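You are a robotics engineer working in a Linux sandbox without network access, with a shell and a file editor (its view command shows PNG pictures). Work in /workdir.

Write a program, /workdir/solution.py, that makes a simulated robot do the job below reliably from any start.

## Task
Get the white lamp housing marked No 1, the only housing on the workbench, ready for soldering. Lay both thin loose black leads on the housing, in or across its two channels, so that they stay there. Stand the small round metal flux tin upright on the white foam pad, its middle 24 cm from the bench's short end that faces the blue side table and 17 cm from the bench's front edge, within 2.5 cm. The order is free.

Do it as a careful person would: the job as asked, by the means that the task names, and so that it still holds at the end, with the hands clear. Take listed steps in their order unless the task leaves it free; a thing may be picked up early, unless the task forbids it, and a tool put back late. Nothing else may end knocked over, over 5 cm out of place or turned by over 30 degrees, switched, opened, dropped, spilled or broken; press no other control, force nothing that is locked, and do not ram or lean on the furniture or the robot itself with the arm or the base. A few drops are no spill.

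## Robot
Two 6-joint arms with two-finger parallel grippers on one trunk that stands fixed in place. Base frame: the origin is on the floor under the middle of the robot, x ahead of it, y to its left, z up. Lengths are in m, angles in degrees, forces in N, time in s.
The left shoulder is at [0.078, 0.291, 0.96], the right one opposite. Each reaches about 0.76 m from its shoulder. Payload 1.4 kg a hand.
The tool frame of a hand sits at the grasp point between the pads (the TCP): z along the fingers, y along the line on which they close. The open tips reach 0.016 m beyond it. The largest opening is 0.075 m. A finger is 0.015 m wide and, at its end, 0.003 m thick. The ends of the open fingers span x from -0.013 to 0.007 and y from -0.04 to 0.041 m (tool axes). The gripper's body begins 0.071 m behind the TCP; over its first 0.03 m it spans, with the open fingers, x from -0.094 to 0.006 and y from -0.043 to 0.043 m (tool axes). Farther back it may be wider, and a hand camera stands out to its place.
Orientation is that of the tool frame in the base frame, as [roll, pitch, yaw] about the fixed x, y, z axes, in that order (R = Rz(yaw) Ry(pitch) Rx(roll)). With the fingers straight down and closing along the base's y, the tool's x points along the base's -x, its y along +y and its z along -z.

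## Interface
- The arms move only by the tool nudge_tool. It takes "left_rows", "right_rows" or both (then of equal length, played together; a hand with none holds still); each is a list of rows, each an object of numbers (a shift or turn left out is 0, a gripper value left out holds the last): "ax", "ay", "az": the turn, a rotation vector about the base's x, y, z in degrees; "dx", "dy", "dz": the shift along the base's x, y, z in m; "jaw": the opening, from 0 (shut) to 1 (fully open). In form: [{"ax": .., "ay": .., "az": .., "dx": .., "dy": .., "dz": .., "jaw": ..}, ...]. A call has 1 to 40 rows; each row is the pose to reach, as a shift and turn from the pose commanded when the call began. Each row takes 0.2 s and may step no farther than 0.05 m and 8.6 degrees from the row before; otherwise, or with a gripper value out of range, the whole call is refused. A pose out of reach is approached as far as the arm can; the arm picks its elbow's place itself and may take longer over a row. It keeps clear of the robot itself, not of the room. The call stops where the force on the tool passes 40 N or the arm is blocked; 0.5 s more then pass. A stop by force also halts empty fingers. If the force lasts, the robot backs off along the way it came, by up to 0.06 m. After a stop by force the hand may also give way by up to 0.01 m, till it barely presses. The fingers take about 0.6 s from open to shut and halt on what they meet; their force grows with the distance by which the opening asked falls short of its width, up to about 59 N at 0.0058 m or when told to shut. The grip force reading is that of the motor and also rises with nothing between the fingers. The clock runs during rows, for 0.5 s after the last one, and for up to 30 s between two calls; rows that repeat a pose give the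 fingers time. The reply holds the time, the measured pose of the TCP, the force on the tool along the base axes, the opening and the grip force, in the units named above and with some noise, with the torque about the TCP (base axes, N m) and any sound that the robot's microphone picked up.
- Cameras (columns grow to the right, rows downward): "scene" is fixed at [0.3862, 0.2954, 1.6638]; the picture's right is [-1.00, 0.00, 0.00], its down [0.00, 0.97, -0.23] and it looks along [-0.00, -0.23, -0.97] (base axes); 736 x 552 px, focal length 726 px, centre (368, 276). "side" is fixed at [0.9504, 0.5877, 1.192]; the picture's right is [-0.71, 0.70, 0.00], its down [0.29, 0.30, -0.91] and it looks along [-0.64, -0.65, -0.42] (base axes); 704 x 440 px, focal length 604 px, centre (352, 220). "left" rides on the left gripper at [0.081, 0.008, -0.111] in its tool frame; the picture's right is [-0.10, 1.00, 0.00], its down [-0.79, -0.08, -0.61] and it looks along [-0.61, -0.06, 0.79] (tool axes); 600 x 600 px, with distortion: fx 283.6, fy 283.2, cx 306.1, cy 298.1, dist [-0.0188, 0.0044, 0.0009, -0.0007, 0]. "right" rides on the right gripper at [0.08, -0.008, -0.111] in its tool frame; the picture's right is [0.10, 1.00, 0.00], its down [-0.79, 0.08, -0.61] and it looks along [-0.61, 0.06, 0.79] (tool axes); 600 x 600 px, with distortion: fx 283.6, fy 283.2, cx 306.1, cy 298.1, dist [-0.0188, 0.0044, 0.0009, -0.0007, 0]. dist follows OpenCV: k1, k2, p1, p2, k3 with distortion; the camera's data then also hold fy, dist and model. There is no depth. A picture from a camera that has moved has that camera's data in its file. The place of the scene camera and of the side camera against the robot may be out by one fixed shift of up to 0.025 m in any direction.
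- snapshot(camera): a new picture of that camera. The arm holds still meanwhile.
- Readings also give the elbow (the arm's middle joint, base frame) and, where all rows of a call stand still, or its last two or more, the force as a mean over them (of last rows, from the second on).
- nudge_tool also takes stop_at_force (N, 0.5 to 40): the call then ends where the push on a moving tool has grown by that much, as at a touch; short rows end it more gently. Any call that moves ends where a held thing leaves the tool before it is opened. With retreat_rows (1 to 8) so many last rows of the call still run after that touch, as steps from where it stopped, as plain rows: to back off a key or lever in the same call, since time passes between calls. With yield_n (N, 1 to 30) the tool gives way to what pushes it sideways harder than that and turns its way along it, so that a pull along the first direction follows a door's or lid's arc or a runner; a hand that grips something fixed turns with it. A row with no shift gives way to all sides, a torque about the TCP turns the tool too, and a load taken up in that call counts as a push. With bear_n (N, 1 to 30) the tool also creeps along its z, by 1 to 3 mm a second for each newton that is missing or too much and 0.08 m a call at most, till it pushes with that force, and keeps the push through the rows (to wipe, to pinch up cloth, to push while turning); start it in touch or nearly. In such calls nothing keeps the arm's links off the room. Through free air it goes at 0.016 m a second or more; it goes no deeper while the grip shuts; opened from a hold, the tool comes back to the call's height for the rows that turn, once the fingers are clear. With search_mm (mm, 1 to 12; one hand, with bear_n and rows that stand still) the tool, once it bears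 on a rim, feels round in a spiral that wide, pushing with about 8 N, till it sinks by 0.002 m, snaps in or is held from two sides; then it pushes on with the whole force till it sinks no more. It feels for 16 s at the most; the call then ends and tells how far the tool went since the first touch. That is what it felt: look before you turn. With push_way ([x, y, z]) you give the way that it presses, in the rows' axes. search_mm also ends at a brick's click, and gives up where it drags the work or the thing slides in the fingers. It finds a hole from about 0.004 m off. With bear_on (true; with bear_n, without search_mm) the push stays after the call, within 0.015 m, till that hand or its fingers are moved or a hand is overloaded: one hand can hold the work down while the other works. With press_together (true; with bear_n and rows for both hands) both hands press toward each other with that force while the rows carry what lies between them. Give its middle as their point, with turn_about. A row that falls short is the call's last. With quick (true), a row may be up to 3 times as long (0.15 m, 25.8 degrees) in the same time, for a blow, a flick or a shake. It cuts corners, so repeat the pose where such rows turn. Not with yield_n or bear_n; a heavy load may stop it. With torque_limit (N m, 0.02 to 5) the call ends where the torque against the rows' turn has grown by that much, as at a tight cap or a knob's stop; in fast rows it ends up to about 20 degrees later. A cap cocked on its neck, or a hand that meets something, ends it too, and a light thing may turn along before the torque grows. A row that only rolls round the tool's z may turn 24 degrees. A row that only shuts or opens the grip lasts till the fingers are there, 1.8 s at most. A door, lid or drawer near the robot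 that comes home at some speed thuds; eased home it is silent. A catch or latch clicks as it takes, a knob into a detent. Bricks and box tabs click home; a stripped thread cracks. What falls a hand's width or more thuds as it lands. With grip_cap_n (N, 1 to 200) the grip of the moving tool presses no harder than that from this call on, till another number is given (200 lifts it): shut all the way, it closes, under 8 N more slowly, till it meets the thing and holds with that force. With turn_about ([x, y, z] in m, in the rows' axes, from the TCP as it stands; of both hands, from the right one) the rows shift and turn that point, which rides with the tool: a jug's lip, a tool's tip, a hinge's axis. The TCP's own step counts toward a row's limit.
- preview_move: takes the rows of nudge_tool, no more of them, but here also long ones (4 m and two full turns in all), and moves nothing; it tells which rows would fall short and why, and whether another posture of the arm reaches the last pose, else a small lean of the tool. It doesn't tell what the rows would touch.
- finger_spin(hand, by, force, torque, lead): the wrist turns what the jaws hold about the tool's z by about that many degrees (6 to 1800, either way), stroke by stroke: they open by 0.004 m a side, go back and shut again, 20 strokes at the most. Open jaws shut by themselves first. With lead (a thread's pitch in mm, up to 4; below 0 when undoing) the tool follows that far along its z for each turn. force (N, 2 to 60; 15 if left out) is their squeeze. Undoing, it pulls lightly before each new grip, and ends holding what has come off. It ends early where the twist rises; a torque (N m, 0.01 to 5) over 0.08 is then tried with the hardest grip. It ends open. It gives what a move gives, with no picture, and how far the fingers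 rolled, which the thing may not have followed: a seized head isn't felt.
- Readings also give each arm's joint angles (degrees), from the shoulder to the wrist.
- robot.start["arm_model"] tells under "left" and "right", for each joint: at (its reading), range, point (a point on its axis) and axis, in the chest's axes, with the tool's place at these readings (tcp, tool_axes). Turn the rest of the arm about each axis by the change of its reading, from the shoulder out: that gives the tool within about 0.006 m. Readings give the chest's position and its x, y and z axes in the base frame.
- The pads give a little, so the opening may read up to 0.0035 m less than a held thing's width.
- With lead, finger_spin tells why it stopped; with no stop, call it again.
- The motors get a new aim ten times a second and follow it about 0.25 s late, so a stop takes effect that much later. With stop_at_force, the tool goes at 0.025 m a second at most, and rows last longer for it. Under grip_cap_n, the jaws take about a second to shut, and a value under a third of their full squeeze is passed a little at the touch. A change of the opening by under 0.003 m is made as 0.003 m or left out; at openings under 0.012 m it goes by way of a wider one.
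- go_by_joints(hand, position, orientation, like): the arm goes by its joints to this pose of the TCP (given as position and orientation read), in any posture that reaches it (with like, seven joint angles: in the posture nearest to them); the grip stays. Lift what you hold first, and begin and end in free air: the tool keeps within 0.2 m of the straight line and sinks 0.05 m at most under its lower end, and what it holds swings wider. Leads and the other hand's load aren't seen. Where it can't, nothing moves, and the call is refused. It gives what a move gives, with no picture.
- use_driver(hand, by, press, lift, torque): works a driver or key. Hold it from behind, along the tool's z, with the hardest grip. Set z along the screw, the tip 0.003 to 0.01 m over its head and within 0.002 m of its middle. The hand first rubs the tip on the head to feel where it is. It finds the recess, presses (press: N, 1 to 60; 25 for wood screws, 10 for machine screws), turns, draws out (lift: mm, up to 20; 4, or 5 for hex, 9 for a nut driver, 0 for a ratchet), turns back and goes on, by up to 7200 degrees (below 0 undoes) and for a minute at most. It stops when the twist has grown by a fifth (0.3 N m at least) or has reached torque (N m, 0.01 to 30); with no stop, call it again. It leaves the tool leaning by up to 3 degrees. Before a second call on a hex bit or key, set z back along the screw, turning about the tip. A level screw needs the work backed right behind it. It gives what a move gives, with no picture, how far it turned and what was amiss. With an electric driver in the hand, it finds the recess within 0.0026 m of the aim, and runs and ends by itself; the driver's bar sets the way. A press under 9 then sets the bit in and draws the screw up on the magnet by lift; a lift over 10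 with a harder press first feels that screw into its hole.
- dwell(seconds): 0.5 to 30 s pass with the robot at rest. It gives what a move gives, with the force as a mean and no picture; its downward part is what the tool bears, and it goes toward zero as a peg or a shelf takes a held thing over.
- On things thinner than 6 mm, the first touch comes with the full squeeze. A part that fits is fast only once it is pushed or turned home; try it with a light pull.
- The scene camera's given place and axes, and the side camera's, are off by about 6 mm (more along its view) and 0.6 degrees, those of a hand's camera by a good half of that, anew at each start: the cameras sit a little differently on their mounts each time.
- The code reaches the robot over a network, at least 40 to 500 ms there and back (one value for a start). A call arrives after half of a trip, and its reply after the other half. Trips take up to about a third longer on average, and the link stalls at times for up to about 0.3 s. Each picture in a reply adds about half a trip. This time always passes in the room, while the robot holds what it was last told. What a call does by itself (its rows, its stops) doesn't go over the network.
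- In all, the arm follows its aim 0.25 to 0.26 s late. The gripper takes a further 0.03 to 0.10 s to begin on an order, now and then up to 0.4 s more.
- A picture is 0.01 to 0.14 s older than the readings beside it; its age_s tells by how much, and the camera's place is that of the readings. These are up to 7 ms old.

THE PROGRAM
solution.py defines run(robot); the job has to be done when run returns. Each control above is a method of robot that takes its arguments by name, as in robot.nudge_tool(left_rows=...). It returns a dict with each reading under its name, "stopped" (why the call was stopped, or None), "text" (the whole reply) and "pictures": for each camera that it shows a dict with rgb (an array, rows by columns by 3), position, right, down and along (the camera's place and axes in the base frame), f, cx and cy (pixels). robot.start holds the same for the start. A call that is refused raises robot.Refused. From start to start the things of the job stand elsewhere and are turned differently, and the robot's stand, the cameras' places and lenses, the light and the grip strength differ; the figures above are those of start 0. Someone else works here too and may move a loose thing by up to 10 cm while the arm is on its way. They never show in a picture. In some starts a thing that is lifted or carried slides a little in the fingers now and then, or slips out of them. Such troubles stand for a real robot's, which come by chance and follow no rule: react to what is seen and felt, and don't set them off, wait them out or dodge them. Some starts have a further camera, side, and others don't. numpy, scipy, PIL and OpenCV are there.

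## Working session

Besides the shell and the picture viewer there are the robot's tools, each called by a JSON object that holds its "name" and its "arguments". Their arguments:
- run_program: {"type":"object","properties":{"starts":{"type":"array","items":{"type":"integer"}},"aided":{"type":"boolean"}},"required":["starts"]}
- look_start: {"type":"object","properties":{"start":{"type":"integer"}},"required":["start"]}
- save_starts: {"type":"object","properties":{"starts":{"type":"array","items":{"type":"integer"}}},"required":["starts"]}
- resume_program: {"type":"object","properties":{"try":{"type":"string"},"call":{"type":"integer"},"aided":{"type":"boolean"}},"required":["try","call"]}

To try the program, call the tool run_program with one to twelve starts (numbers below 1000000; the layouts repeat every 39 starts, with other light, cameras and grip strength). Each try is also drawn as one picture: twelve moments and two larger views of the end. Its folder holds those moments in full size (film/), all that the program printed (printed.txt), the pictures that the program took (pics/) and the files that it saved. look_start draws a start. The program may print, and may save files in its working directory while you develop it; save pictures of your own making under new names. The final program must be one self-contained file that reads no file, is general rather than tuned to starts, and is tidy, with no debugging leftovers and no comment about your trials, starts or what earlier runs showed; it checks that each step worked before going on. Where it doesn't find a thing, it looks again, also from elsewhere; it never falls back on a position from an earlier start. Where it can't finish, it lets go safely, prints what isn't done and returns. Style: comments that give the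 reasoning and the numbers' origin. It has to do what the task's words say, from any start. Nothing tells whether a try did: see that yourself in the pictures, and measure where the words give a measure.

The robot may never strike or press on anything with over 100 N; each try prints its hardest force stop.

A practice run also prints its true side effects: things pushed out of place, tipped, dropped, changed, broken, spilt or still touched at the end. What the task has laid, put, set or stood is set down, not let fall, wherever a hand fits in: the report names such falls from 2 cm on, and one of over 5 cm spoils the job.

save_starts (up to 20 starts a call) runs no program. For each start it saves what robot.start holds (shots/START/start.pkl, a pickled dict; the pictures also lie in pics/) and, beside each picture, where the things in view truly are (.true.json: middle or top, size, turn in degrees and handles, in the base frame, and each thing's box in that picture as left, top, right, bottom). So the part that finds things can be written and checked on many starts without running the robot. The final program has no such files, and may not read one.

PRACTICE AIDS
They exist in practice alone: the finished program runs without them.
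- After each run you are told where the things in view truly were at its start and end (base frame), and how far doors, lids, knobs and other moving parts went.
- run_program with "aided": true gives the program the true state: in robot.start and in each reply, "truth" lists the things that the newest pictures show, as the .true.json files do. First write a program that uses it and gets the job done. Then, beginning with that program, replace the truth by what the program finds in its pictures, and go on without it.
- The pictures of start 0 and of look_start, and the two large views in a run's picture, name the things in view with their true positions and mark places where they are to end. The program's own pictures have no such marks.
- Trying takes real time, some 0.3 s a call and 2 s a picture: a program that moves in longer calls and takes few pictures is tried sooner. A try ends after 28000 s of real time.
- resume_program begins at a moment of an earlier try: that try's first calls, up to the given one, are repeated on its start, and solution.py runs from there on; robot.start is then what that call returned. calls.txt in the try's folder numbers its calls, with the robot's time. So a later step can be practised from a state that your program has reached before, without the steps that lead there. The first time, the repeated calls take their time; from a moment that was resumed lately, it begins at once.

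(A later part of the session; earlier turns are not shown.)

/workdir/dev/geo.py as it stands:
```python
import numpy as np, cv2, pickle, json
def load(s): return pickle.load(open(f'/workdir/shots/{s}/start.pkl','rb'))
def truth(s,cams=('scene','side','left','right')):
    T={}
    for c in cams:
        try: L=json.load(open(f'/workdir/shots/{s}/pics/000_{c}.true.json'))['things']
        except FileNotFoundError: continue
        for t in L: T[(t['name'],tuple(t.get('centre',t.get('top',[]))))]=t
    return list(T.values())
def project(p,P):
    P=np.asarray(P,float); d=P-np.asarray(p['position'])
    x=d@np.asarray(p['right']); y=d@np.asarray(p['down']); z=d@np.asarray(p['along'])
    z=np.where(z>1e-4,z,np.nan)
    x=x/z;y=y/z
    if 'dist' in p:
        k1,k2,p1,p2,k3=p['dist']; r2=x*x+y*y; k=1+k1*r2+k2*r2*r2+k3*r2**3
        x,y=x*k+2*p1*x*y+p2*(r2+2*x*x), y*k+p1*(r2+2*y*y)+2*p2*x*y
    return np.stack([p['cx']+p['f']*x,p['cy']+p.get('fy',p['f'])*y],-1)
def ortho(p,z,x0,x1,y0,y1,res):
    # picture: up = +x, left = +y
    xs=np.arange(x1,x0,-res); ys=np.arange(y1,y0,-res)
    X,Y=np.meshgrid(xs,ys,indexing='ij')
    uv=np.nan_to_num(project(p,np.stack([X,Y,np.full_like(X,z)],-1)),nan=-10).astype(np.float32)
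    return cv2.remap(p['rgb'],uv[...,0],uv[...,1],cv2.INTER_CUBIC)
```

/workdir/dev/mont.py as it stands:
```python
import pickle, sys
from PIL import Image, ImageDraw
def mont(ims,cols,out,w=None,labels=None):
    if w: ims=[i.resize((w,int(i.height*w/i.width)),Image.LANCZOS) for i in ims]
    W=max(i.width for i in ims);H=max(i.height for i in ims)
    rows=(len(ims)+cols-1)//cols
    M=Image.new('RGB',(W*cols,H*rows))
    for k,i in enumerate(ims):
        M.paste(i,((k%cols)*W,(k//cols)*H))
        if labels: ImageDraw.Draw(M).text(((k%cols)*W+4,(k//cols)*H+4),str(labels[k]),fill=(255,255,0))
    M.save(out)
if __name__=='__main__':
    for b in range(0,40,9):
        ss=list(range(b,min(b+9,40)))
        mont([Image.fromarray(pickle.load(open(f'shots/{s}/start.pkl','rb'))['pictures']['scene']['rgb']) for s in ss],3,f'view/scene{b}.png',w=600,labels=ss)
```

View /workdir/start0/pics/000_scene.png

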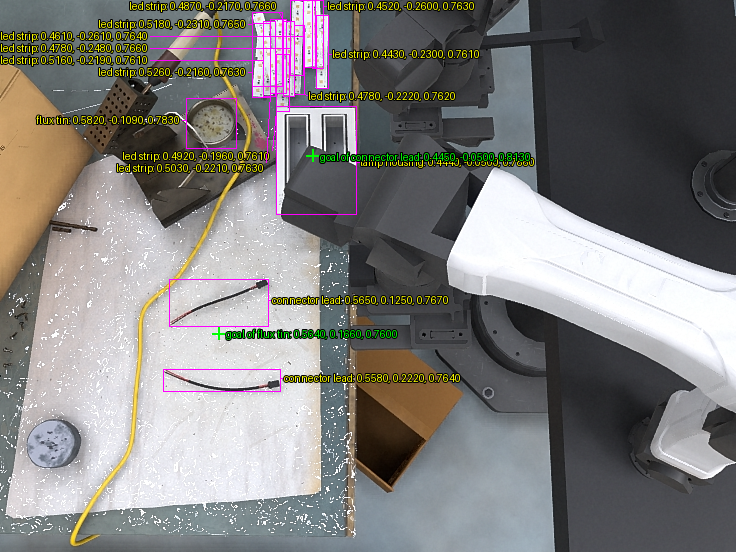

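View /workdir/view/a.png

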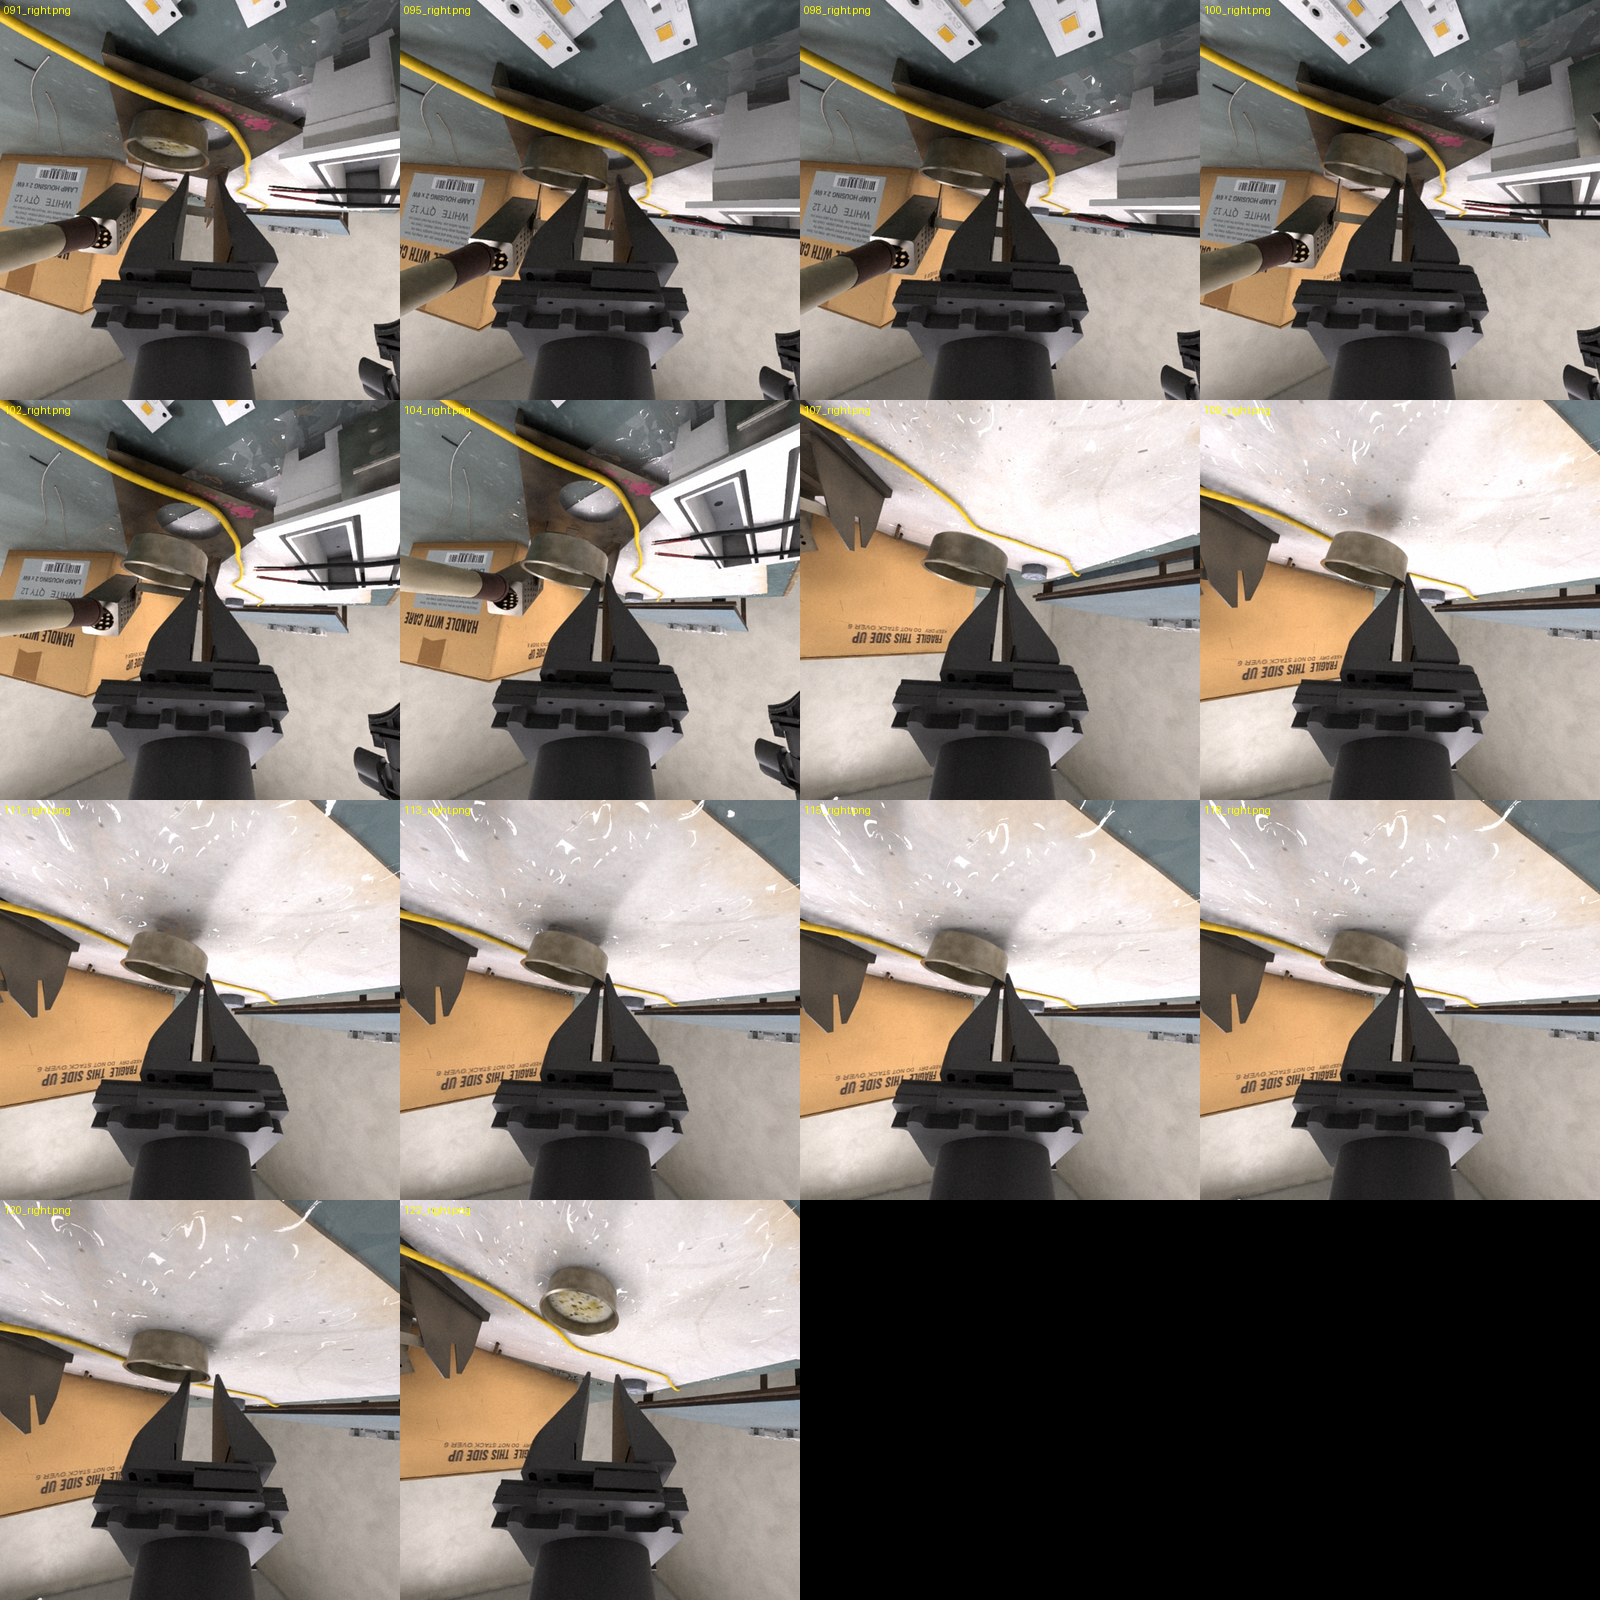

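```bash
cd /workdir; cat > /tmp/a.py <<'E'
import sys; sys.path.insert(0,'dev')
from geo import *
from scipy.spatial.transform import Rotation as Rot
np.set_printoptions(precision=3,suppress=True,linewidth=200)
for s in range(40):
    d=load(s); p=d['pictures']['scene']; T=truth(s)
    h=[t for t in T if t['name']=='lamp housing'][0]['centre']
    o=[]
    for a in ('left','right'):
        q=d['pictures'][a]; R=Rot.from_euler('xyz',d[a+'_orientation'],degrees=True).as_matrix()
        o+=[R.T@(q['position']-d[a+'_position'])]
    print(s,p['position'].round(2),p['rgb'].shape[:2],round(p['f']),np.round(np.array(h[:2])-[.444,-.05],2),o[0],R.T@q['along'],round(q['f']),round(q['cx']),np.round(d['left_position'],2),np.round(d['right_position'],2))
E
python3 /tmp/a.py
```

```text
0 [0.39 0.3  1.66] (552, 736) 726 [0. 0.] [ 0.081  0.008 -0.11 ] [-0.61  0.06  0.79] 284 306 [0.3  0.16 1.  ] [ 0.27 -0.06  0.95]
1 [0.41 0.26 1.71] (552, 736) 758 [0. 0.] [ 0.081  0.008 -0.11 ] [-0.609  0.061  0.791] 284 306 [0.25 0.48 0.98] [ 0.32 -0.1   0.95]
2 [0.51 0.36 1.62] (552, 736) 689 [ 0.05 -0.05] [ 0.081  0.008 -0.11 ] [-0.609  0.06   0.791] 284 306 [0.31 0.13 0.95] [ 0.36 -0.17  0.95]
3 [0.71 0.18 1.62] (552, 736) 708 [0. 0.] [ 0.08   0.008 -0.11 ] [-0.608  0.06   0.792] 284 306 [0.3  0.15 1.  ] [ 0.36 -0.16  0.95]
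4 [0.66 0.13 1.65] (552, 736) 714 [0. 0.] [ 0.081  0.008 -0.11 ] [-0.61   0.059  0.79 ] 284 306 [0.33 0.21 0.98] [ 0.31 -0.12  0.95]
5 [0.64 0.24 1.63] (552, 736) 647 [-0.05  0.05] [ 0.08   0.008 -0.11 ] [-0.608  0.058  0.792] 284 306 [0.31 0.25 0.99] [ 0.32 -0.09  0.97]
6 [0.53 0.15 1.68] (552, 736) 617 [0. 0.] [ 0.081  0.008 -0.11 ] [-0.609  0.06   0.791] 284 306 [0.36 0.17 0.95] [ 0.31 -0.12  0.98]
7 [0.52 0.3  1.65] (552, 736) 602 [-0.05  0.05] [ 0.08   0.008 -0.11 ] [-0.608  0.06   0.791] 284 306 [0.33 0.21 0.95] [ 0.27 -0.05  0.95]
8 [ 0.41 -0.16  1.64] (552, 736) 758 [0.05 0.  ] [ 0.08   0.008 -0.11 ] [-0.609  0.058  0.791] 284 306 [0.3  0.15 0.99] [ 0.36 -0.16  0.95]
9 [0.74 0.22 1.63] (552, 736) 706 [0.05 0.05] [ 0.08   0.008 -0.11 ] [-0.609  0.06   0.791] 284 306 [0.28 0.19 1.01] [ 0.27 -0.06  0.95]
10 [0.19 0.16 1.7 ] (552, 736) 699 [ 0.05 -0.05] [ 0.081  0.008 -0.11 ] [-0.609  0.059  0.791] 284 306 [0.26 0.47 0.98] [ 0.35 -0.17  0.95]
11 [0.62 0.1  2.02] (552, 736) 758 [0. 0.] [ 0.08   0.008 -0.11 ] [-0.61   0.061  0.79 ] 284 306 [0.36 0.15 0.95] [ 0.33 -0.07  0.95]
12 [0.55 0.04 1.66] (552, 736) 758 [-0.05  0.05] [ 0.081  0.007 -0.11 ] [-0.609  0.061  0.79 ] 284 306 [0.35 0.19 0.95] [ 0.27 -0.06  0.95]
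13 [ 0.38 -0.18  1.63] (552, 736) 758 [0. 0.] [ 0.08   0.008 -0.11 ] [-0.609  0.059  0.791] 284 306 [0.3  0.15 1.02] [ 0.32 -0.11  0.95]
14 [0.43 0.25 1.67] (552, 736) 725 [0.05 0.  ] [ 0.081  0.008 -0.11 ] [-0.609  0.06   0.791] 284 306 [0.35 0.18 0.95] [ 0.33 -0.08  0.95]
15 [0.67 0.32 1.64] (552, 736) 612 [0.05 0.05] [ 0.08   0.007 -0.11 ] [-0.609  0.059  0.791] 284 306 [0.37 0.28 0.95] [ 0.32 -0.09  0.95]
16 [0.37 0.07 1.68] (552, 736) 740 [0.05 0.  ] [ 0.081  0.007 -0.11 ] [-0.609  0.06   0.791] 284 306 [0.34 0.2  0.95] [ 0.26 -0.09  1.  ]
17 [0.1  0.21 1.68] (552, 736) 758 [0. 0.] [ 0.08   0.007 -0.11 ] [-0.61   0.06   0.791] 284 306 [0.31 0.54 0.95] [ 0.31 -0.12  0.98]
18 [0.59 0.06 1.67] (552, 736) 758 [0. 0.] [ 0.081  0.008 -0.11 ] [-0.609  0.06   0.791] 284 306 [0.33 0.21 0.99] [ 0.26 -0.08  1.  ]
19 [0.31 0.01 1.67] (552, 736) 661 [-0.05  0.05] [ 0.08   0.008 -0.11 ] [-0.61  0.06  0.79] 284 306 [0.35 0.29 0.95] [ 0.32 -0.1   0.97]
20 [0.32 0.35 1.74] (552, 736) 758 [0.   0.05] [ 0.08   0.008 -0.11 ] [-0.611  0.061  0.79 ] 284 306 [0.28 0.57 0.95] [ 0.27 -0.06  0.95]
21 [0.48 0.11 1.68] (552, 736) 592 [0. 0.] [ 0.081  0.008 -0.11 ] [-0.61  0.06  0.79] 284 306 [0.36 0.16 0.95] [ 0.36 -0.15  0.95]
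22 [0.53 0.13 1.69] (552, 736) 651 [0.05 0.  ] [ 0.08   0.008 -0.11 ] [-0.61   0.059  0.79 ] 284 306 [0.36 0.16 0.95] [ 0.32 -0.08  0.95]
23 [0.51 0.12 1.68] (552, 736) 557 [ 0.05 -0.05] [ 0.08   0.008 -0.11 ] [-0.61   0.058  0.79 ] 284 306 [0.32 0.1  0.95] [ 0.31 -0.12  0.95]
24 [0.46 0.42 1.64] (552, 736) 730 [0.05 0.05] [ 0.081  0.008 -0.11 ] [-0.61   0.059  0.79 ] 284 306 [0.3  0.15 0.98] [ 0.32 -0.09  0.95]
25 [0.64 0.23 1.63] (552, 736) 688 [-0.05  0.05] [ 0.081  0.008 -0.11 ] [-0.609  0.059  0.791] 284 306 [0.38 0.21 0.95] [ 0.32 -0.1   0.95]
26 [0.63 0.18 1.65] (552, 736) 653 [0. 0.] [ 0.08   0.008 -0.11 ] [-0.61   0.059  0.79 ] 284 306 [0.33 0.21 0.95] [ 0.26 -0.08  1.01]
27 [0.65 0.14 1.65] (552, 736) 709 [0. 0.] [ 0.081  0.007 -0.11 ] [-0.61   0.058  0.79 ] 284 306 [0.33 0.22 0.98] [ 0.26 -0.08  0.98]
28 [ 0.56 -0.06  1.65] (552, 736) 758 [0. 0.] [ 0.08   0.008 -0.11 ] [-0.61   0.061  0.79 ] 284 306 [0.36 0.17 0.95] [ 0.33 -0.08  0.95]
29 [0.47 0.13 1.69] (552, 736) 655 [0.   0.05] [ 0.081  0.008 -0.11 ] [-0.609  0.059  0.791] 284 306 [0.37 0.26 0.95] [ 0.32 -0.1   0.95]
30 [0.42 0.02 1.68] (552, 736) 615 [0. 0.] [ 0.081  0.008 -0.11 ] [-0.61   0.061  0.79 ] 284 306 [0.31 0.12 0.99] [ 0.32 -0.1   0.95]
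31 [0.47 0.15 1.69] (552, 736) 685 [0.   0.05] [ 0.081  0.008 -0.11 ] [-0.61   0.061  0.79 ] 284 306 [0.33 0.21 0.95] [ 0.32 -0.11  0.95]
32 [0.58 0.3  1.64] (552, 736) 614 [0. 0.] [ 0.08   0.008 -0.11 ] [-0.61   0.058  0.79 ] 284 306 [0.35 0.19 0.95] [ 0.26 -0.08  1.02]
33 [0.54 0.11 1.68] (552, 736) 664 [0.05 0.  ] [ 0.081  0.008 -0.11 ] [-0.61   0.059  0.79 ] 284 306 [0.33 0.22 0.95] [ 0.31 -0.13  0.95]
34 [0.5  0.25 1.67] (552, 736) 684 [0.05 0.  ] [ 0.08   0.008 -0.11 ] [-0.609  0.059  0.791] 284 306 [0.34 0.19 0.95] [ 0.32 -0.08  0.95]
35 [0.56 0.04 1.68] (552, 736) 747 [ 0.05 -0.05] [ 0.08   0.008 -0.11 ] [-0.61   0.058  0.79 ] 284 306 [0.31 0.12 0.95] [ 0.31 -0.13  0.95]
36 [0.52 0.19 1.67] (552, 736) 664 [ 0.05 -0.05] [ 0.08   0.007 -0.11 ] [-0.609  0.06   0.791] 284 306 [0.31 0.12 0.97] [ 0.37 -0.2   0.97]
37 [0.53 0.2  1.72] (552, 736) 659 [0. 0.] [ 0.08   0.008 -0.11 ] [-0.61   0.058  0.791] 284 306 [0.25 0.48 0.99] [ 0.26 -0.07  1.  ]
38 [ 0.43 -0.09  1.68] (552, 736) 719 [ 0.05 -0.05] [ 0.08   0.008 -0.11 ] [-0.61   0.059  0.79 ] 284 306 [0.31 0.13 0.97] [ 0.35 -0.19  0.95]
39 [0.25 0.16 1.71] (552, 736) 731 [0. 0.] [ 0.08   0.007 -0.11 ] [-0.609  0.06   0.791] 284 306 [0.25 0.48 0.99] [ 0.26 -0.08  1.01]
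```

```bash
cd /workdir; cat > solution.py <<'E'
import numpy as np, pickle
from scipy.spatial.transform import Rotation
np.set_printoptions(precision=2,suppress=True,linewidth=160)
def turn(axis, deg): return Rotation.from_rotvec(np.asarray(axis, float) * np.radians(deg)).as_matrix()
def rotvec(R): return Rotation.from_matrix(R).as_rotvec()
def attitude(yaw, lean=0.0, side=0.0): return turn([0,0,1],yaw) @ turn([1,0,0],side) @ turn([0,1,0],-lean) @ np.diag([-1.,1,-1])
TIP=np.array([0.006,0,0.016])
class Chain:
    def __init__(s,m,chest):
        s.idx=[i for i in range(7) if m['range'][i][1]>m['range'][i][0]]
        s.at=np.array(m['at'])[s.idx]; s.rng=np.array(m['range'])[s.idx]
        s.pt=np.array(m['point'])[s.idx]+chest; s.ax=np.array(m['axis'])[s.idx]; s.ax/=np.linalg.norm(s.ax,axis=1)[:,None]
        s.R=np.array(m['tool_axes']).T; s.R=Rotation.from_matrix(s.R).as_matrix(); s.tcp=np.array(m['tcp'])+chest
    def fk(s,q,full=False):
        R=np.eye(3);t=np.zeros(3);P=[];A=[]
        Rs=Rotation.from_rotvec(s.ax*np.radians(q-s.at)[:,None]).as_matrix()
        for i in range(6):
            P.append(R@s.pt[i]+t);A.append(R@s.ax[i])
            t=t+R@(s.pt[i]-Rs[i]@s.pt[i]); R=R@Rs[i]
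        if full: return R@s.tcp+t,R@s.R,np.array(P),np.array(A)
        return R@s.tcp+t,R@s.R
    def ik(s,p,R,q0):
        q=q0.copy()
        for it in range(60):
            pp,RR,P,A=s.fk(q,True)
            e=np.r_[p-pp,0.2*rotvec(R@RR.T)]
            if np.linalg.norm(e)<2e-5: return q
            J=np.r_[np.cross(A,pp-P).T,0.2*A.T]
            dq=np.degrees(J.T@np.linalg.solve(J@J.T+1e-4*np.eye(6),e)); dq*=min(1,25/np.abs(dq).max())
            q=np.clip(q+dq,s.rng[:,0],s.rng[:,1])
        return q
LAG=np.array([0.2,0.65,0.45,0.35,0.25,0.26])
class Hand:
    def __init__(s,robot,name):
        s.r=robot;s.n=name;s.c=Chain(robot.start['arm_model'][name],np.array(robot.start['chest position'])); s.q=s.c.at.copy(); s.read(robot.start)
        s.aim=s.q.copy(); s.log=[]
    def read(s,r):
        s.p=np.array(r[s.n+'_position']); s.R=Rotation.from_euler('xyz',r[s.n+'_orientation'],degrees=True).as_matrix()
        s.q=s.c.ik(s.p,s.R,np.array(r[s.n+'_joint angles'])[s.c.idx]); s.rep=r
    def move(s,tip,R,step=0.03,tag='',hold=0):
        p=np.array(tip)-R@TIP; rv=rotvec(R@s.R.T)
        n=max(1,int(np.ceil(max(np.linalg.norm(p-s.p)/step,np.degrees(np.linalg.norm(rv))/6))))
        p0,R0=s.c.fk(s.aim); q=s.q; aim=s.aim; rows=[]; q0=s.q; aim0=s.aim
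        for t in np.arange(1,n+1)/n:
            q1=s.c.ik(s.p+t*(p-s.p),Rotation.from_rotvec(rv*t).as_matrix()@s.R,q)
            aim=np.where(np.abs(q1-q)>0.1/n,q1+LAG*np.sign(q1-q),aim); q=q1
            pp,RR=s.c.fk(aim); rows.append(dict(zip(('dx','dy','dz','ax','ay','az'),map(float,np.r_[pp-p0,np.degrees(rotvec(RR@R0.T))]))))
        rows+=[rows[-1]]*hold
        r=s.r.nudge_tool(**{s.n+'_rows':rows}); s.aim=aim; s.read(r)
        s.log.append(dict(tag=tag,q0=q0,aim0=aim0,goal=q,aim=aim,q=s.q,err=s.p-p,stopped=r['stopped'],n=n,t=r['time_s']))
    def wait(s,t):
        q0=s.q; r=s.r.dwell(seconds=t); s.read(r); s.log.append(dict(tag='wait',q0=q0,aim0=s.aim,goal=q0,aim=s.aim,q=s.q,err=np.zeros(3),stopped=None,n=0,t=r['time_s']))
def run(robot):
    L=Hand(robot,'left');Rr=Hand(robot,'right'); rng=np.random.default_rng(0)
    L.move([0.22,0.55,1.0],attitude(55)); Rr.move([0.22,-0.52,1.0],attitude(-50))
    robot.snapshot(camera='scene')
    for h,c,R in ((L,[0.56,0.18,0.87],attitude(-10,22)),(Rr,[0.50,-0.06,0.95],attitude(45,43))):
        h.move(np.array(c)+[0,0,0.06],R)
        for k in range(45):
            sc=[0.003,0.006,0.015][k%3]
            t=h.p+h.R@TIP; t=t+0.3*(c-t)+rng.normal(size=3)*sc
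            h.move(t,R,tag='small',hold=k%2)
            if k%9==0: h.wait(2.0)
        if h is L: L.move([0.22,0.55,1.0],attitude(55))
    pickle.dump((L.log,Rr.log),open('log.pkl','wb'))
E
```

```text
(no output)
```

{"name": "run_program", "arguments": {"starts": [17,8,5]}}

```text
start 17: the program ran to its end; ended at 125 s after 106 calls; force stops 0; side effects: none; picture: runs/009_start17/film.png
truly, at the start (base frame, m): connector lead middle [0.527, 0.128, 0.767], turned 148.0 degrees; lamp housing middle [0.444, -0.05, 0.786], turned -88.0 degrees; connector lead middle [0.638, 0.155, 0.769], turned 105.0 degrees; flux tin middle [0.582, -0.109, 0.783], turned -70.0 degrees; white foam pad top [0.56, 0.21, 0.762], turned -90.0 degrees; led strip middle [0.443, -0.23, 0.761], turned -90.0 degrees; led strip middle [0.478, -0.222, 0.762], turned -91.0 degrees; led strip middle [0.487, -0.217, 0.766], turned -90.0 degrees; led strip middle [0.452, -0.26, 0.763], turned 94.0 degrees; led strip middle [0.492, -0.196, 0.761], turned 87.0 degrees; led strip middle [0.461, -0.261, 0.764], turned -88.0 degrees; led strip middle [0.478, -0.248, 0.766], turned -90.0 degrees; led strip middle [0.503, -0.222, 0.763], turned 89.0 degrees; led strip middle [0.516, -0.219, 0.761], turned -90.0 degrees; led strip middle [0.518, -0.231, 0.765], turned 106.0 degrees; led strip middle [0.526, -0.216, 0.763], turned -92.0 degrees
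truly, at the end (base frame, m): connector lead middle [0.527, 0.128, 0.767], turned 148.0 degrees; lamp housing middle [0.444, -0.05, 0.786], turned -88.0 degrees; connector lead middle [0.638, 0.155, 0.769], turned 105.0 degrees; flux tin middle [0.582, -0.109, 0.783], turned -70.0 degrees; white foam pad top [0.56, 0.21, 0.762], turned -90.0 degrees; soldering iron middle [0.626, -0.15, 0.861], turned 52.0 degrees; soldering iron stand middle [0.617, -0.079, 0.821], turned -57.0 degrees; led strip middle [0.492, -0.196, 0.761], turned 87.0 degrees; led strip middle [0.487, -0.217, 0.766], turned -90.0 degrees; led strip middle [0.526, -0.216, 0.763], turned -92.0 degrees; led strip middle [0.503, -0.222, 0.763], turned 89.0 degrees; led strip middle [0.478, -0.222, 0.762], turned -91.0 degrees; led strip middle [0.516, -0.219, 0.761], turned -90.0 degrees; led strip middle [0.518, -0.231, 0.765], turned 106.0 degrees; led strip middle [0.443, -0.23, 0.761], turned -90.0 degrees; led strip middle [0.478, -0.248, 0.766], turned -90.0 degrees
truly, parts that move: wire stripper handle turns from 38 (shut) to 0 (open) degrees: -0 at the start, -0 to -0 on the way, -0 at the end; housing carton front flap turns from 0 (shut) to 130 (open) degrees: -0 at the start, -0 to -0 on the way, -0 at the end

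start 8: the program ran to its end; ended at 142 s after 106 calls; force stops 0; side effects: none; picture: runs/009_start8/film.png
truly, at the start (base frame, m): connector lead middle [0.557, 0.066, 0.767], turned 16.0 degrees; lamp housing middle [0.494, -0.05, 0.786], turned -88.0 degrees; connector lead middle [0.549, 0.152, 0.764], turned -173.0 degrees; flux tin middle [0.632, -0.109, 0.783], turned -70.0 degrees; white foam pad top [0.61, 0.21, 0.762], turned -90.0 degrees; led strip middle [0.493, -0.23, 0.761], turned -90.0 degrees; led strip middle [0.502, -0.26, 0.763], turned 94.0 degrees; led strip middle [0.528, -0.222, 0.762], turned -91.0 degrees; led strip middle [0.511, -0.261, 0.764], turned -88.0 degrees; led strip middle [0.537, -0.217, 0.766], turned -90.0 degrees; led strip middle [0.528, -0.248, 0.766], turned -90.0 degrees; led strip middle [0.542, -0.196, 0.761], turned 87.0 degrees; led strip middle [0.553, -0.222, 0.763], turned 89.0 degrees; led strip middle [0.566, -0.219, 0.761], turned -90.0 degrees; led strip middle [0.568, -0.231, 0.765], turned 106.0 degrees; led strip middle [0.576, -0.216, 0.763], turned -92.0 degrees
truly, at the end (base frame, m): connector lead middle [0.557, 0.066, 0.767], turned 16.0 degrees; lamp housing middle [0.494, -0.05, 0.786], turned -88.0 degrees; connector lead middle [0.549, 0.152, 0.764], turned -173.0 degrees; flux tin middle [0.632, -0.109, 0.783], turned -70.0 degrees; white foam pad top [0.61, 0.21, 0.762], turned -90.0 degrees; soldering iron middle [0.676, -0.15, 0.861], turned 52.0 degrees; led strip middle [0.542, -0.196, 0.761], turned 87.0 degrees; led strip middle [0.537, -0.217, 0.766], turned -90.0 degrees; led strip middle [0.528, -0.222, 0.762], turned -91.0 degrees; led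 strip middle [0.493, -0.23, 0.761], turned -90.0 degrees; led strip middle [0.553, -0.222, 0.763], turned 89.0 degrees; led strip middle [0.566, -0.219, 0.761], turned -90.0 degrees; led strip middle [0.576, -0.216, 0.763], turned -92.0 degrees; soldering iron stand middle [0.667, -0.079, 0.821], turned -57.0 degrees; led strip middle [0.568, -0.231, 0.765], turned 106.0 degrees; led strip middle [0.528, -0.248, 0.766], turned -90.0 degrees
truly, parts that move: wire stripper handle turns from 38 (shut) to 0 (open) degrees: -0 at the start, -0 to -0 on the way, -0 at the end

start 5: the program ran to its end; ended at 130 s after 106 calls; force stops 0; side effects: none; picture: runs/009_start5/film.png
truly, at the start (base frame, m): connector lead middle [0.468, 0.136, 0.767], turned -153.0 degrees; lamp housing middle [0.394, 0.0, 0.786], turned -88.0 degrees; connector lead middle [0.443, 0.336, 0.764], turned -173.0 degrees; flux tin middle [0.532, -0.059, 0.783], turned -70.0 degrees; white foam pad top [0.51, 0.26, 0.762], turned -90.0 degrees; led strip middle [0.393, -0.18, 0.761], turned -90.0 degrees; led strip middle [0.437, -0.167, 0.766], turned -90.0 degrees; led strip middle [0.428, -0.172, 0.762], turned -91.0 degrees; led strip middle [0.442, -0.146, 0.761], turned 87.0 degrees; led strip middle [0.402, -0.21, 0.763], turned 94.0 degrees; led strip middle [0.428, -0.198, 0.766], turned -90.0 degrees; led strip middle [0.411, -0.211, 0.764], turned -88.0 degrees; led strip middle [0.453, -0.171, 0.763], turned 89.0 degrees; soldering iron middle [0.576, -0.1, 0.861], turned 52.0 degrees; led strip middle [0.466, -0.169, 0.761], turned -90.0 degrees; led strip middle [0.468, -0.181, 0.765], turned 106.0 degrees
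truly, at the end (base frame, m): connector lead middle [0.468, 0.136, 0.767], turned -153.0 degrees; lamp housing middle [0.394, 0.0, 0.786], turned -88.0 degrees; connector lead middle [0.443, 0.336, 0.764], turned -173.0 degrees; flux tin middle [0.532, -0.059, 0.783], turned -70.0 degrees; white foam pad top [0.51, 0.26, 0.762], turned -90.0 degrees; soldering iron middle [0.576, -0.1, 0.861], turned 52.0 degrees; soldering iron stand middle [0.567, -0.029, 0.821], turned -57.0 degrees; led strip middle [0.442, -0.146, 0.761], turned 87.0 degrees; led strip middle [0.476, -0.166, 0.763], turned -92.0 degrees; led strip middle [0.437, -0.167, 0.766], turned -90.0 degrees; led strip middle [0.466, -0.169, 0.761], turned -90.0 degrees; led strip middle [0.453, -0.171, 0.763], turned 89.0 degrees; led strip middle [0.468, -0.181, 0.765], turned 106.0 degrees; led strip middle [0.428, -0.172, 0.762], turned -91.0 degrees; led strip middle [0.428, -0.198, 0.766], turned -90.0 degrees; led strip middle [0.393, -0.18, 0.761], turned -90.0 degrees
truly, parts that move: wire stripper handle turns from 38 (shut) to 0 (open) degrees: -0 at the start, -0 to -0 on the way, -0 at the end; housing carton front flap turns from 0 (shut) to 130 (open) degrees: -0 at the start, -0 to -0 on the way, -0 at the end; soldering iron switch turns from -11 (shut) to 11 (open) degrees: 11 at the start, 11 to 11 on the way, 11 at the end
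```

```bash
cd /workdir; cat > /tmp/a.py <<'E'
import pickle,numpy as np,matplotlib
matplotlib.use('Agg')
E
python3 /tmp/a.py; cat > /tmp/a.py <<'E'
import pickle,numpy as np
np.set_printoptions(precision=2,suppress=True,linewidth=200)
for s in (17,8,5):
    for name,log in zip('LR',pickle.load(open(f'runs/009_start{s}/log.pkl','rb'))):
        sm=[l for l in log if l['tag']=='small']
        E=np.array([l['err'] for l in sm])*1000
        print(s,name,'mean',E.mean(0),'sd',E.std(0),'by size',[E[k::3].std(0) for k in range(3)])
        D=np.array([l['goal']-l['q0'] for l in sm]); M=np.array([l['q']-l['q0'] for l in sm]); A=np.array([l['aim']-l['q'] for l in sm])
        print('   lag+',np.array([np.median(A[M[:,j]>0.3,j]) for j in range(6)]),'lag-',np.array([np.median(A[M[:,j]<-0.3,j]) for j in range(6)]),'sd+',np.array([np.std(A[M[:,j]>0.3,j]) for j in range(6)]))
        print('   waits',[float(np.abs(l['q']-l['q0']).max().round(2)) for l in log if l['tag']=='wait'],'big',[(l['err']*1000).round(0) for l in log if l['tag']==''])
log=pickle.load(open(f'runs/009_start17/log.pkl','rb'))[1]
for l in log[1:30]: print(l['tag'],'want',(l['goal']-l['q0'])[:4],'got',(l['q']-l['q0'])[:4],'aim-q',(l['aim']-l['q'])[:4])
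E
python3 /tmp/a.py; python3 - <<'E'
import sys; sys.path.insert(0,'/workdir/dev')
from mont import mont
from PIL import Image
import glob
mont([Image.open(sorted(glob.glob(f'/workdir/runs/009_start{s}/pics/*scene.png'))[-1]) for s in (17,8,5)],2,'/workdir/view/a.png')
E
```

```text
17 L mean [-0.39 -0.07 -1.29] sd [1.22 0.78 3.14] by size [array([0.87, 0.77, 2.87]), array([1.14, 0.61, 3.12]), array([1.13, 0.9 , 2.39])]
   lag+ [0.2  0.8  0.52 0.25 0.29 0.24] lag- [-0.22 -1.1  -0.44 -0.5  -0.19 -0.26] sd+ [0.08 0.28 0.29 0.36 0.11 0.14]
   waits [0.33, 0.1, 0.09, 0.1, 0.07] big [array([-1., -1., -1.]), array([-1.,  0., -2.]), array([-0., -1., -2.])]
17 R mean [-0.7  -0.24 -1.32] sd [0.85 0.75 1.62] by size [array([0.86, 0.73, 1.44]), array([0.52, 0.71, 1.62]), array([0.95, 0.82, 1.77])]
   lag+ [0.13 0.66 0.38 0.16 0.21 0.38] lag- [-0.24 -0.83 -0.52 -0.36 -0.3  -0.27] sd+ [0.11 0.18 0.23 0.36 0.12 0.12]
   waits [0.11, 0.11, 0.14, 0.04, 0.15] big [array([-1., -1., -0.]), array([-1.,  0., -1.])]
8 L mean [-0.27  0.07 -1.14] sd [1.27 1.07 2.69] by size [array([1.45, 1.06, 2.72]), array([1.33, 1.02, 2.74]), array([0.9 , 0.97, 2.3 ])]
   lag+ [0.21 0.94 0.56 0.48 0.18 0.23] lag- [-0.28 -1.11 -0.65 -0.48 -0.32 -0.27] sd+ [0.11 0.31 0.52 0.23 0.14 0.14]
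   waits [0.05, 0.06, 0.06, 0.07, 0.1] big [array([-0., -0., -2.]), array([ 1.,  1., -0.]), array([-1., -1., -2.])]
8 R mean [-0.85  0.09 -1.83] sd [0.78 0.83 1.75] by size [array([0.76, 1.19, 2.24]), array([0.91, 0.53, 1.26]), array([0.58, 0.62, 1.4 ])]
   lag+ [0.09 0.75 0.23 0.51 0.1  0.29] lag- [-0.31 -0.82 -0.81 -0.33 -0.38 -0.34] sd+ [0.12 0.18 0.27 0.32 0.14 0.19]
   waits [0.07, 0.04, 0.12, 0.04, 0.07] big [array([-2.,  1., -1.]), array([-2.,  1., -0.])]
5 L mean [-1.21  0.68 -1.3 ] sd [1.08 1.11 2.75] by size [array([1.08, 1.08, 2.86]), array([0.94, 0.97, 2.44]), array([1.04, 1.23, 2.22])]
   lag+ [0.32 0.96 0.02 0.19 0.34 0.33] lag- [-0.22 -0.83 -0.65 -0.26 -0.2  -0.16] sd+ [0.15 0.35 0.46 0.39 0.2  0.19]
   waits [0.18, 0.03, 0.14, 0.06, 0.08] big [array([-0., -1., -1.]), array([-2.,  0.,  1.]), array([-0., -1., -0.])]
5 R mean [-0.05 -0.29 -1.2 ] sd [1.26 1.01 1.66] by size [array([1.2 , 0.73, 1.65]), array([1.22, 1.13, 1.72]), array([1.31, 1.05, 1.61])]
   lag+ [0.14 0.58 0.69 0.19 0.36 0.31] lag- [-0.2  -0.92 -0.49 -0.6  -0.3  -0.2 ] sd+ [0.18 0.29 0.35 0.28 0.22 0.21]
   waits [0.11, 0.06, 0.1, 0.02, 0.14] big [array([-4., -0., -3.]), array([-0., -1., -1.])]
 want [ 78.57  10.04  -7.95 -43.73] got [ 78.67  10.15  -8.07 -43.42] aim-q [ 0.11  0.54 -0.33 -0.66]
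small want [ 0.28  0.58  2.62 -3.56] got [ 0.35  0.61  2.5  -3.3 ] aim-q [ 0.13  0.63  0.56 -0.61]
wait want [0. 0. 0. 0.] got [-0.   -0.    0.11 -0.1 ] aim-q [ 0.13  0.63  0.45 -0.51]
small want [ 1.63 -2.76  6.52 -4.22] got [ 1.7  -2.44  6.6  -3.88] aim-q [ 0.13 -0.97  0.38 -0.69]
small want [-0.37  1.83 -1.47 -1.05] got [-0.28  1.62 -1.37 -0.88] aim-q [-0.29  0.86 -0.55 -0.52]
small want [-0.8   0.14  2.95 -3.03] got [-0.88  0.17  3.07 -2.9 ] aim-q [-0.12  0.63  0.33 -0.48]
small want [-0.91 -0.85  0.62  0.12] got [-0.86 -0.47  0.48  0.5 ] aim-q [-0.25 -1.03  0.59 -0.03]
small want [ 0.35 -0.6   4.88 -4.96] got [ 0.35 -0.57  4.71 -4.75] aim-q [ 0.2  -0.68  0.63 -0.56]
small want [-0.11  0.15  0.57 -0.76] got [-0.2   0.2   0.65 -0.81] aim-q [-0.11  0.6   0.37 -0.3 ]
small want [-0.18  0.77  0.02 -0.82] got [-0.19  0.99  0.07 -0.28] aim-q [-0.19  0.43  0.3  -0.89]
small want [ 3.23 -6.48  9.16 -4.01] got [ 3.3  -6.31  8.87 -3.53] aim-q [ 0.13 -0.83  0.74 -0.83]
small want [-1.12  0.98 -3.51  2.32] got [-1.15  0.87 -3.5   2.3 ] aim-q [-0.17  0.76 -0.46  0.36]
wait want [0. 0. 0. 0.] got [ 0.01  0.11 -0.05  0.04] aim-q [-0.18  0.66 -0.41  0.32]
small want [-0.66  1.91 -0.9  -0.88] got [-0.62  2.05 -0.74 -0.72] aim-q [-0.24  0.51 -0.6  -0.51]
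small want [ -0.4    6.47 -13.54   6.67] got [ -0.48   6.52 -13.48   6.73] aim-q [-0.12  0.6  -0.51  0.29]
small want [ 0.04 -0.84  1.32 -0.63] got [-0.06 -0.53  1.2  -0.7 ] aim-q [-0.06 -0.96  0.56 -0.27]
small want [-0.63 -0.    2.22 -2.22] got [-0.68 -0.05  2.08 -1.89] aim-q [-0.15 -0.92  0.59 -0.68]
small want [-4.48 -0.04  0.31  0.47] got [-4.45  0.02  1.05  0.74] aim-q [-0.23  0.59 -0.33  0.08]
small want [ 0.81 -1.91  1.91 -1.25] got [ 0.9  -1.73  1.85 -1.05] aim-q [ 0.11 -0.83  0.52 -0.55]
small want [ 0.66 -1.07  0.32  0.29] got [ 0.82 -0.88  0.34  0.53] aim-q [ 0.03 -0.85  0.43  0.11]
small want [ 3.66 -0.07 -1.13  0.03] got [ 3.99 -0.18 -1.19  0.18] aim-q [-0.13 -0.67 -0.39 -0.08]
small want [-1.12 -0.73  2.02 -1.13] got [-0.94 -0.65  2.1  -1.24] aim-q [-0.38 -0.72  0.37 -0.25]
wait want [0. 0. 0. 0.] got [-0.06  0.01  0.02  0.  ] aim-q [-0.32 -0.74  0.35 -0.25]
small want [-0.63  1.49 -1.9   0.42] got [-0.56  1.74 -2.2   0.88] aim-q [-0.27  0.39 -0.15 -0.11]
small want [-3.72  3.21 -2.91 -0.01] got [-3.66  3.16 -2.74 -0.01] aim-q [-0.26  0.7  -0.62  0.35]
small want [ 1.26 -1.47  1.8  -0.74] got [ 1.16 -0.93  1.64 -0.62] aim-q [ 0.29 -1.19  0.62 -0.46]
small want [-0.27 -2.98  2.43  0.15] got [-0.28 -3.06  2.53  0.34] aim-q [-0.19 -0.57  0.35  0.15]
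small want [-0.82  1.67 -3.28  1.56] got [-0.86  1.66 -3.29  1.81] aim-q [-0.16  0.66 -0.44  0.1 ]
small want [ 1.08 -1.78  1.54 -0.2 ] got [ 0.99 -1.49  1.64 -0.45] aim-q [ 0.3  -0.94  0.34 -0.1 ]Traceback (most recent call last):
  File "/tmp/a.py", line 1, in <module>
    import pickle,numpy as np,matplotlib
ModuleNotFoundError: No module named 'matplotlib'
```

View /workdir/view/a.png

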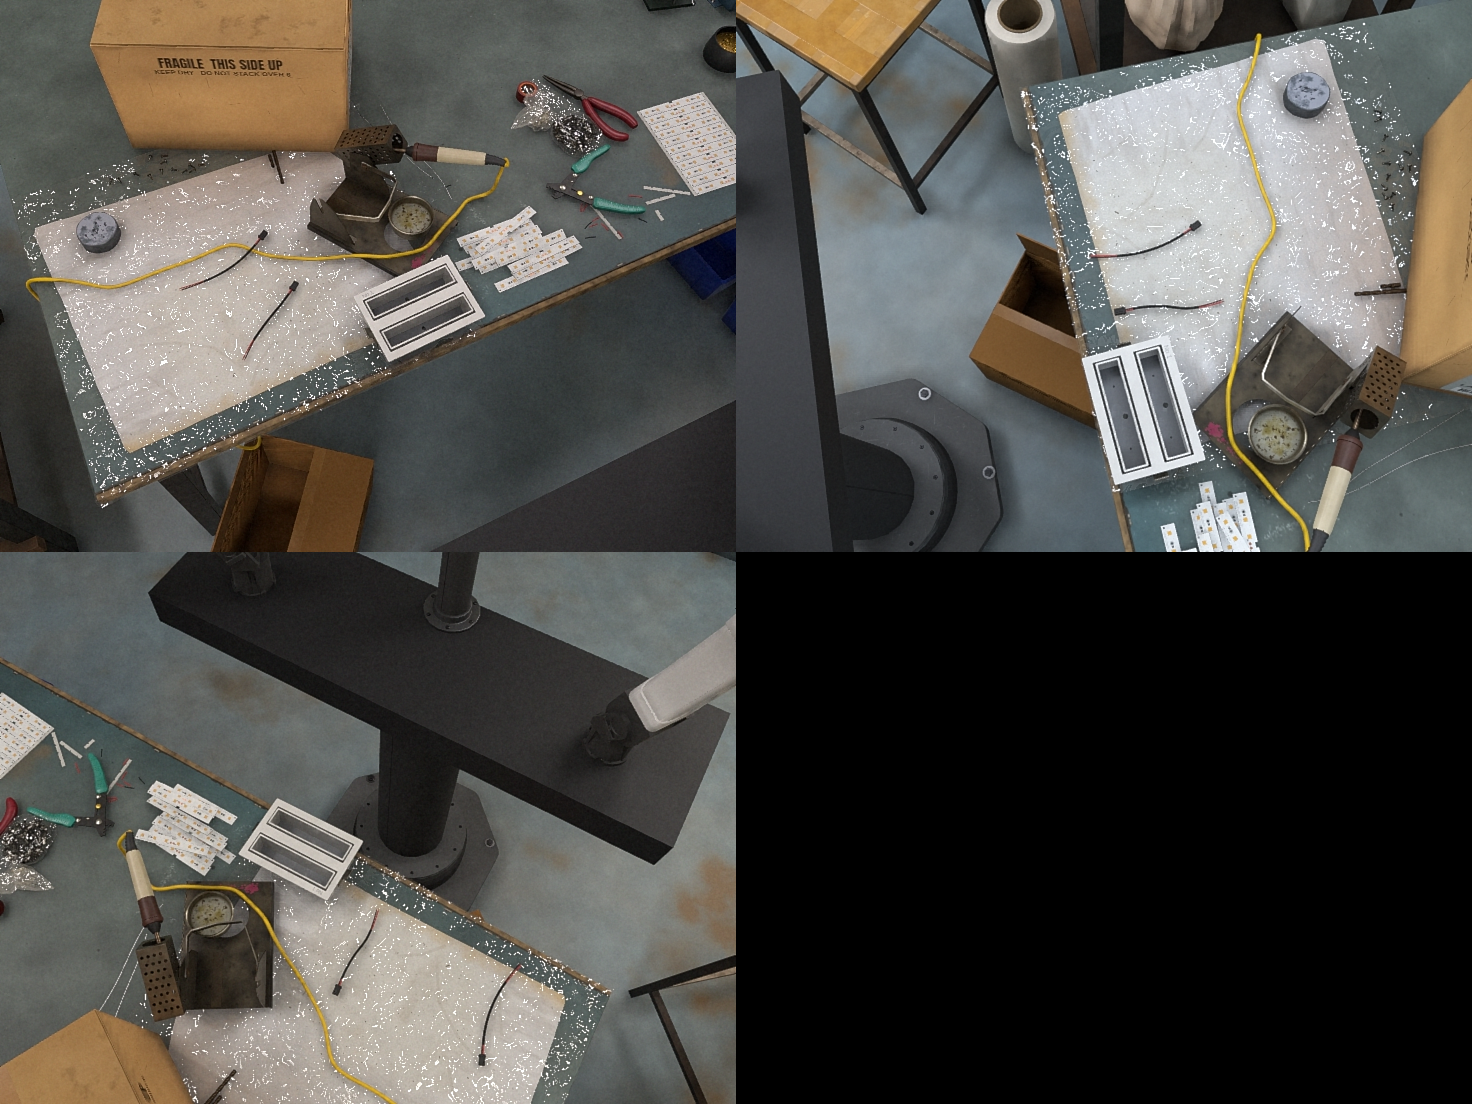

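```bash
cd /workdir; cat > /tmp/a.py <<'E'
import sys; sys.path.insert(0,'dev')
from geo import *; from mont import mont
from PIL import Image
ims=[]
for s in range(40):
    d=load(s); p=d['pictures']['scene']; T=truth(s)
    h=[t for t in T if t['name']=='lamp housing'][0]['centre']; ox,oy=h[0]-.444,h[1]+.05
    o=ortho(p,0.76,0.33+ox,0.85+ox,0.27+oy,0.50+oy,0.00135)
    ims.append(Image.fromarray((255*(o/255.)**0.75).astype(np.uint8)))
mont(ims,10,'view/a.png',labels=list(range(40)))
E
python3 /tmp/a.py
```

```text
(no output)
```

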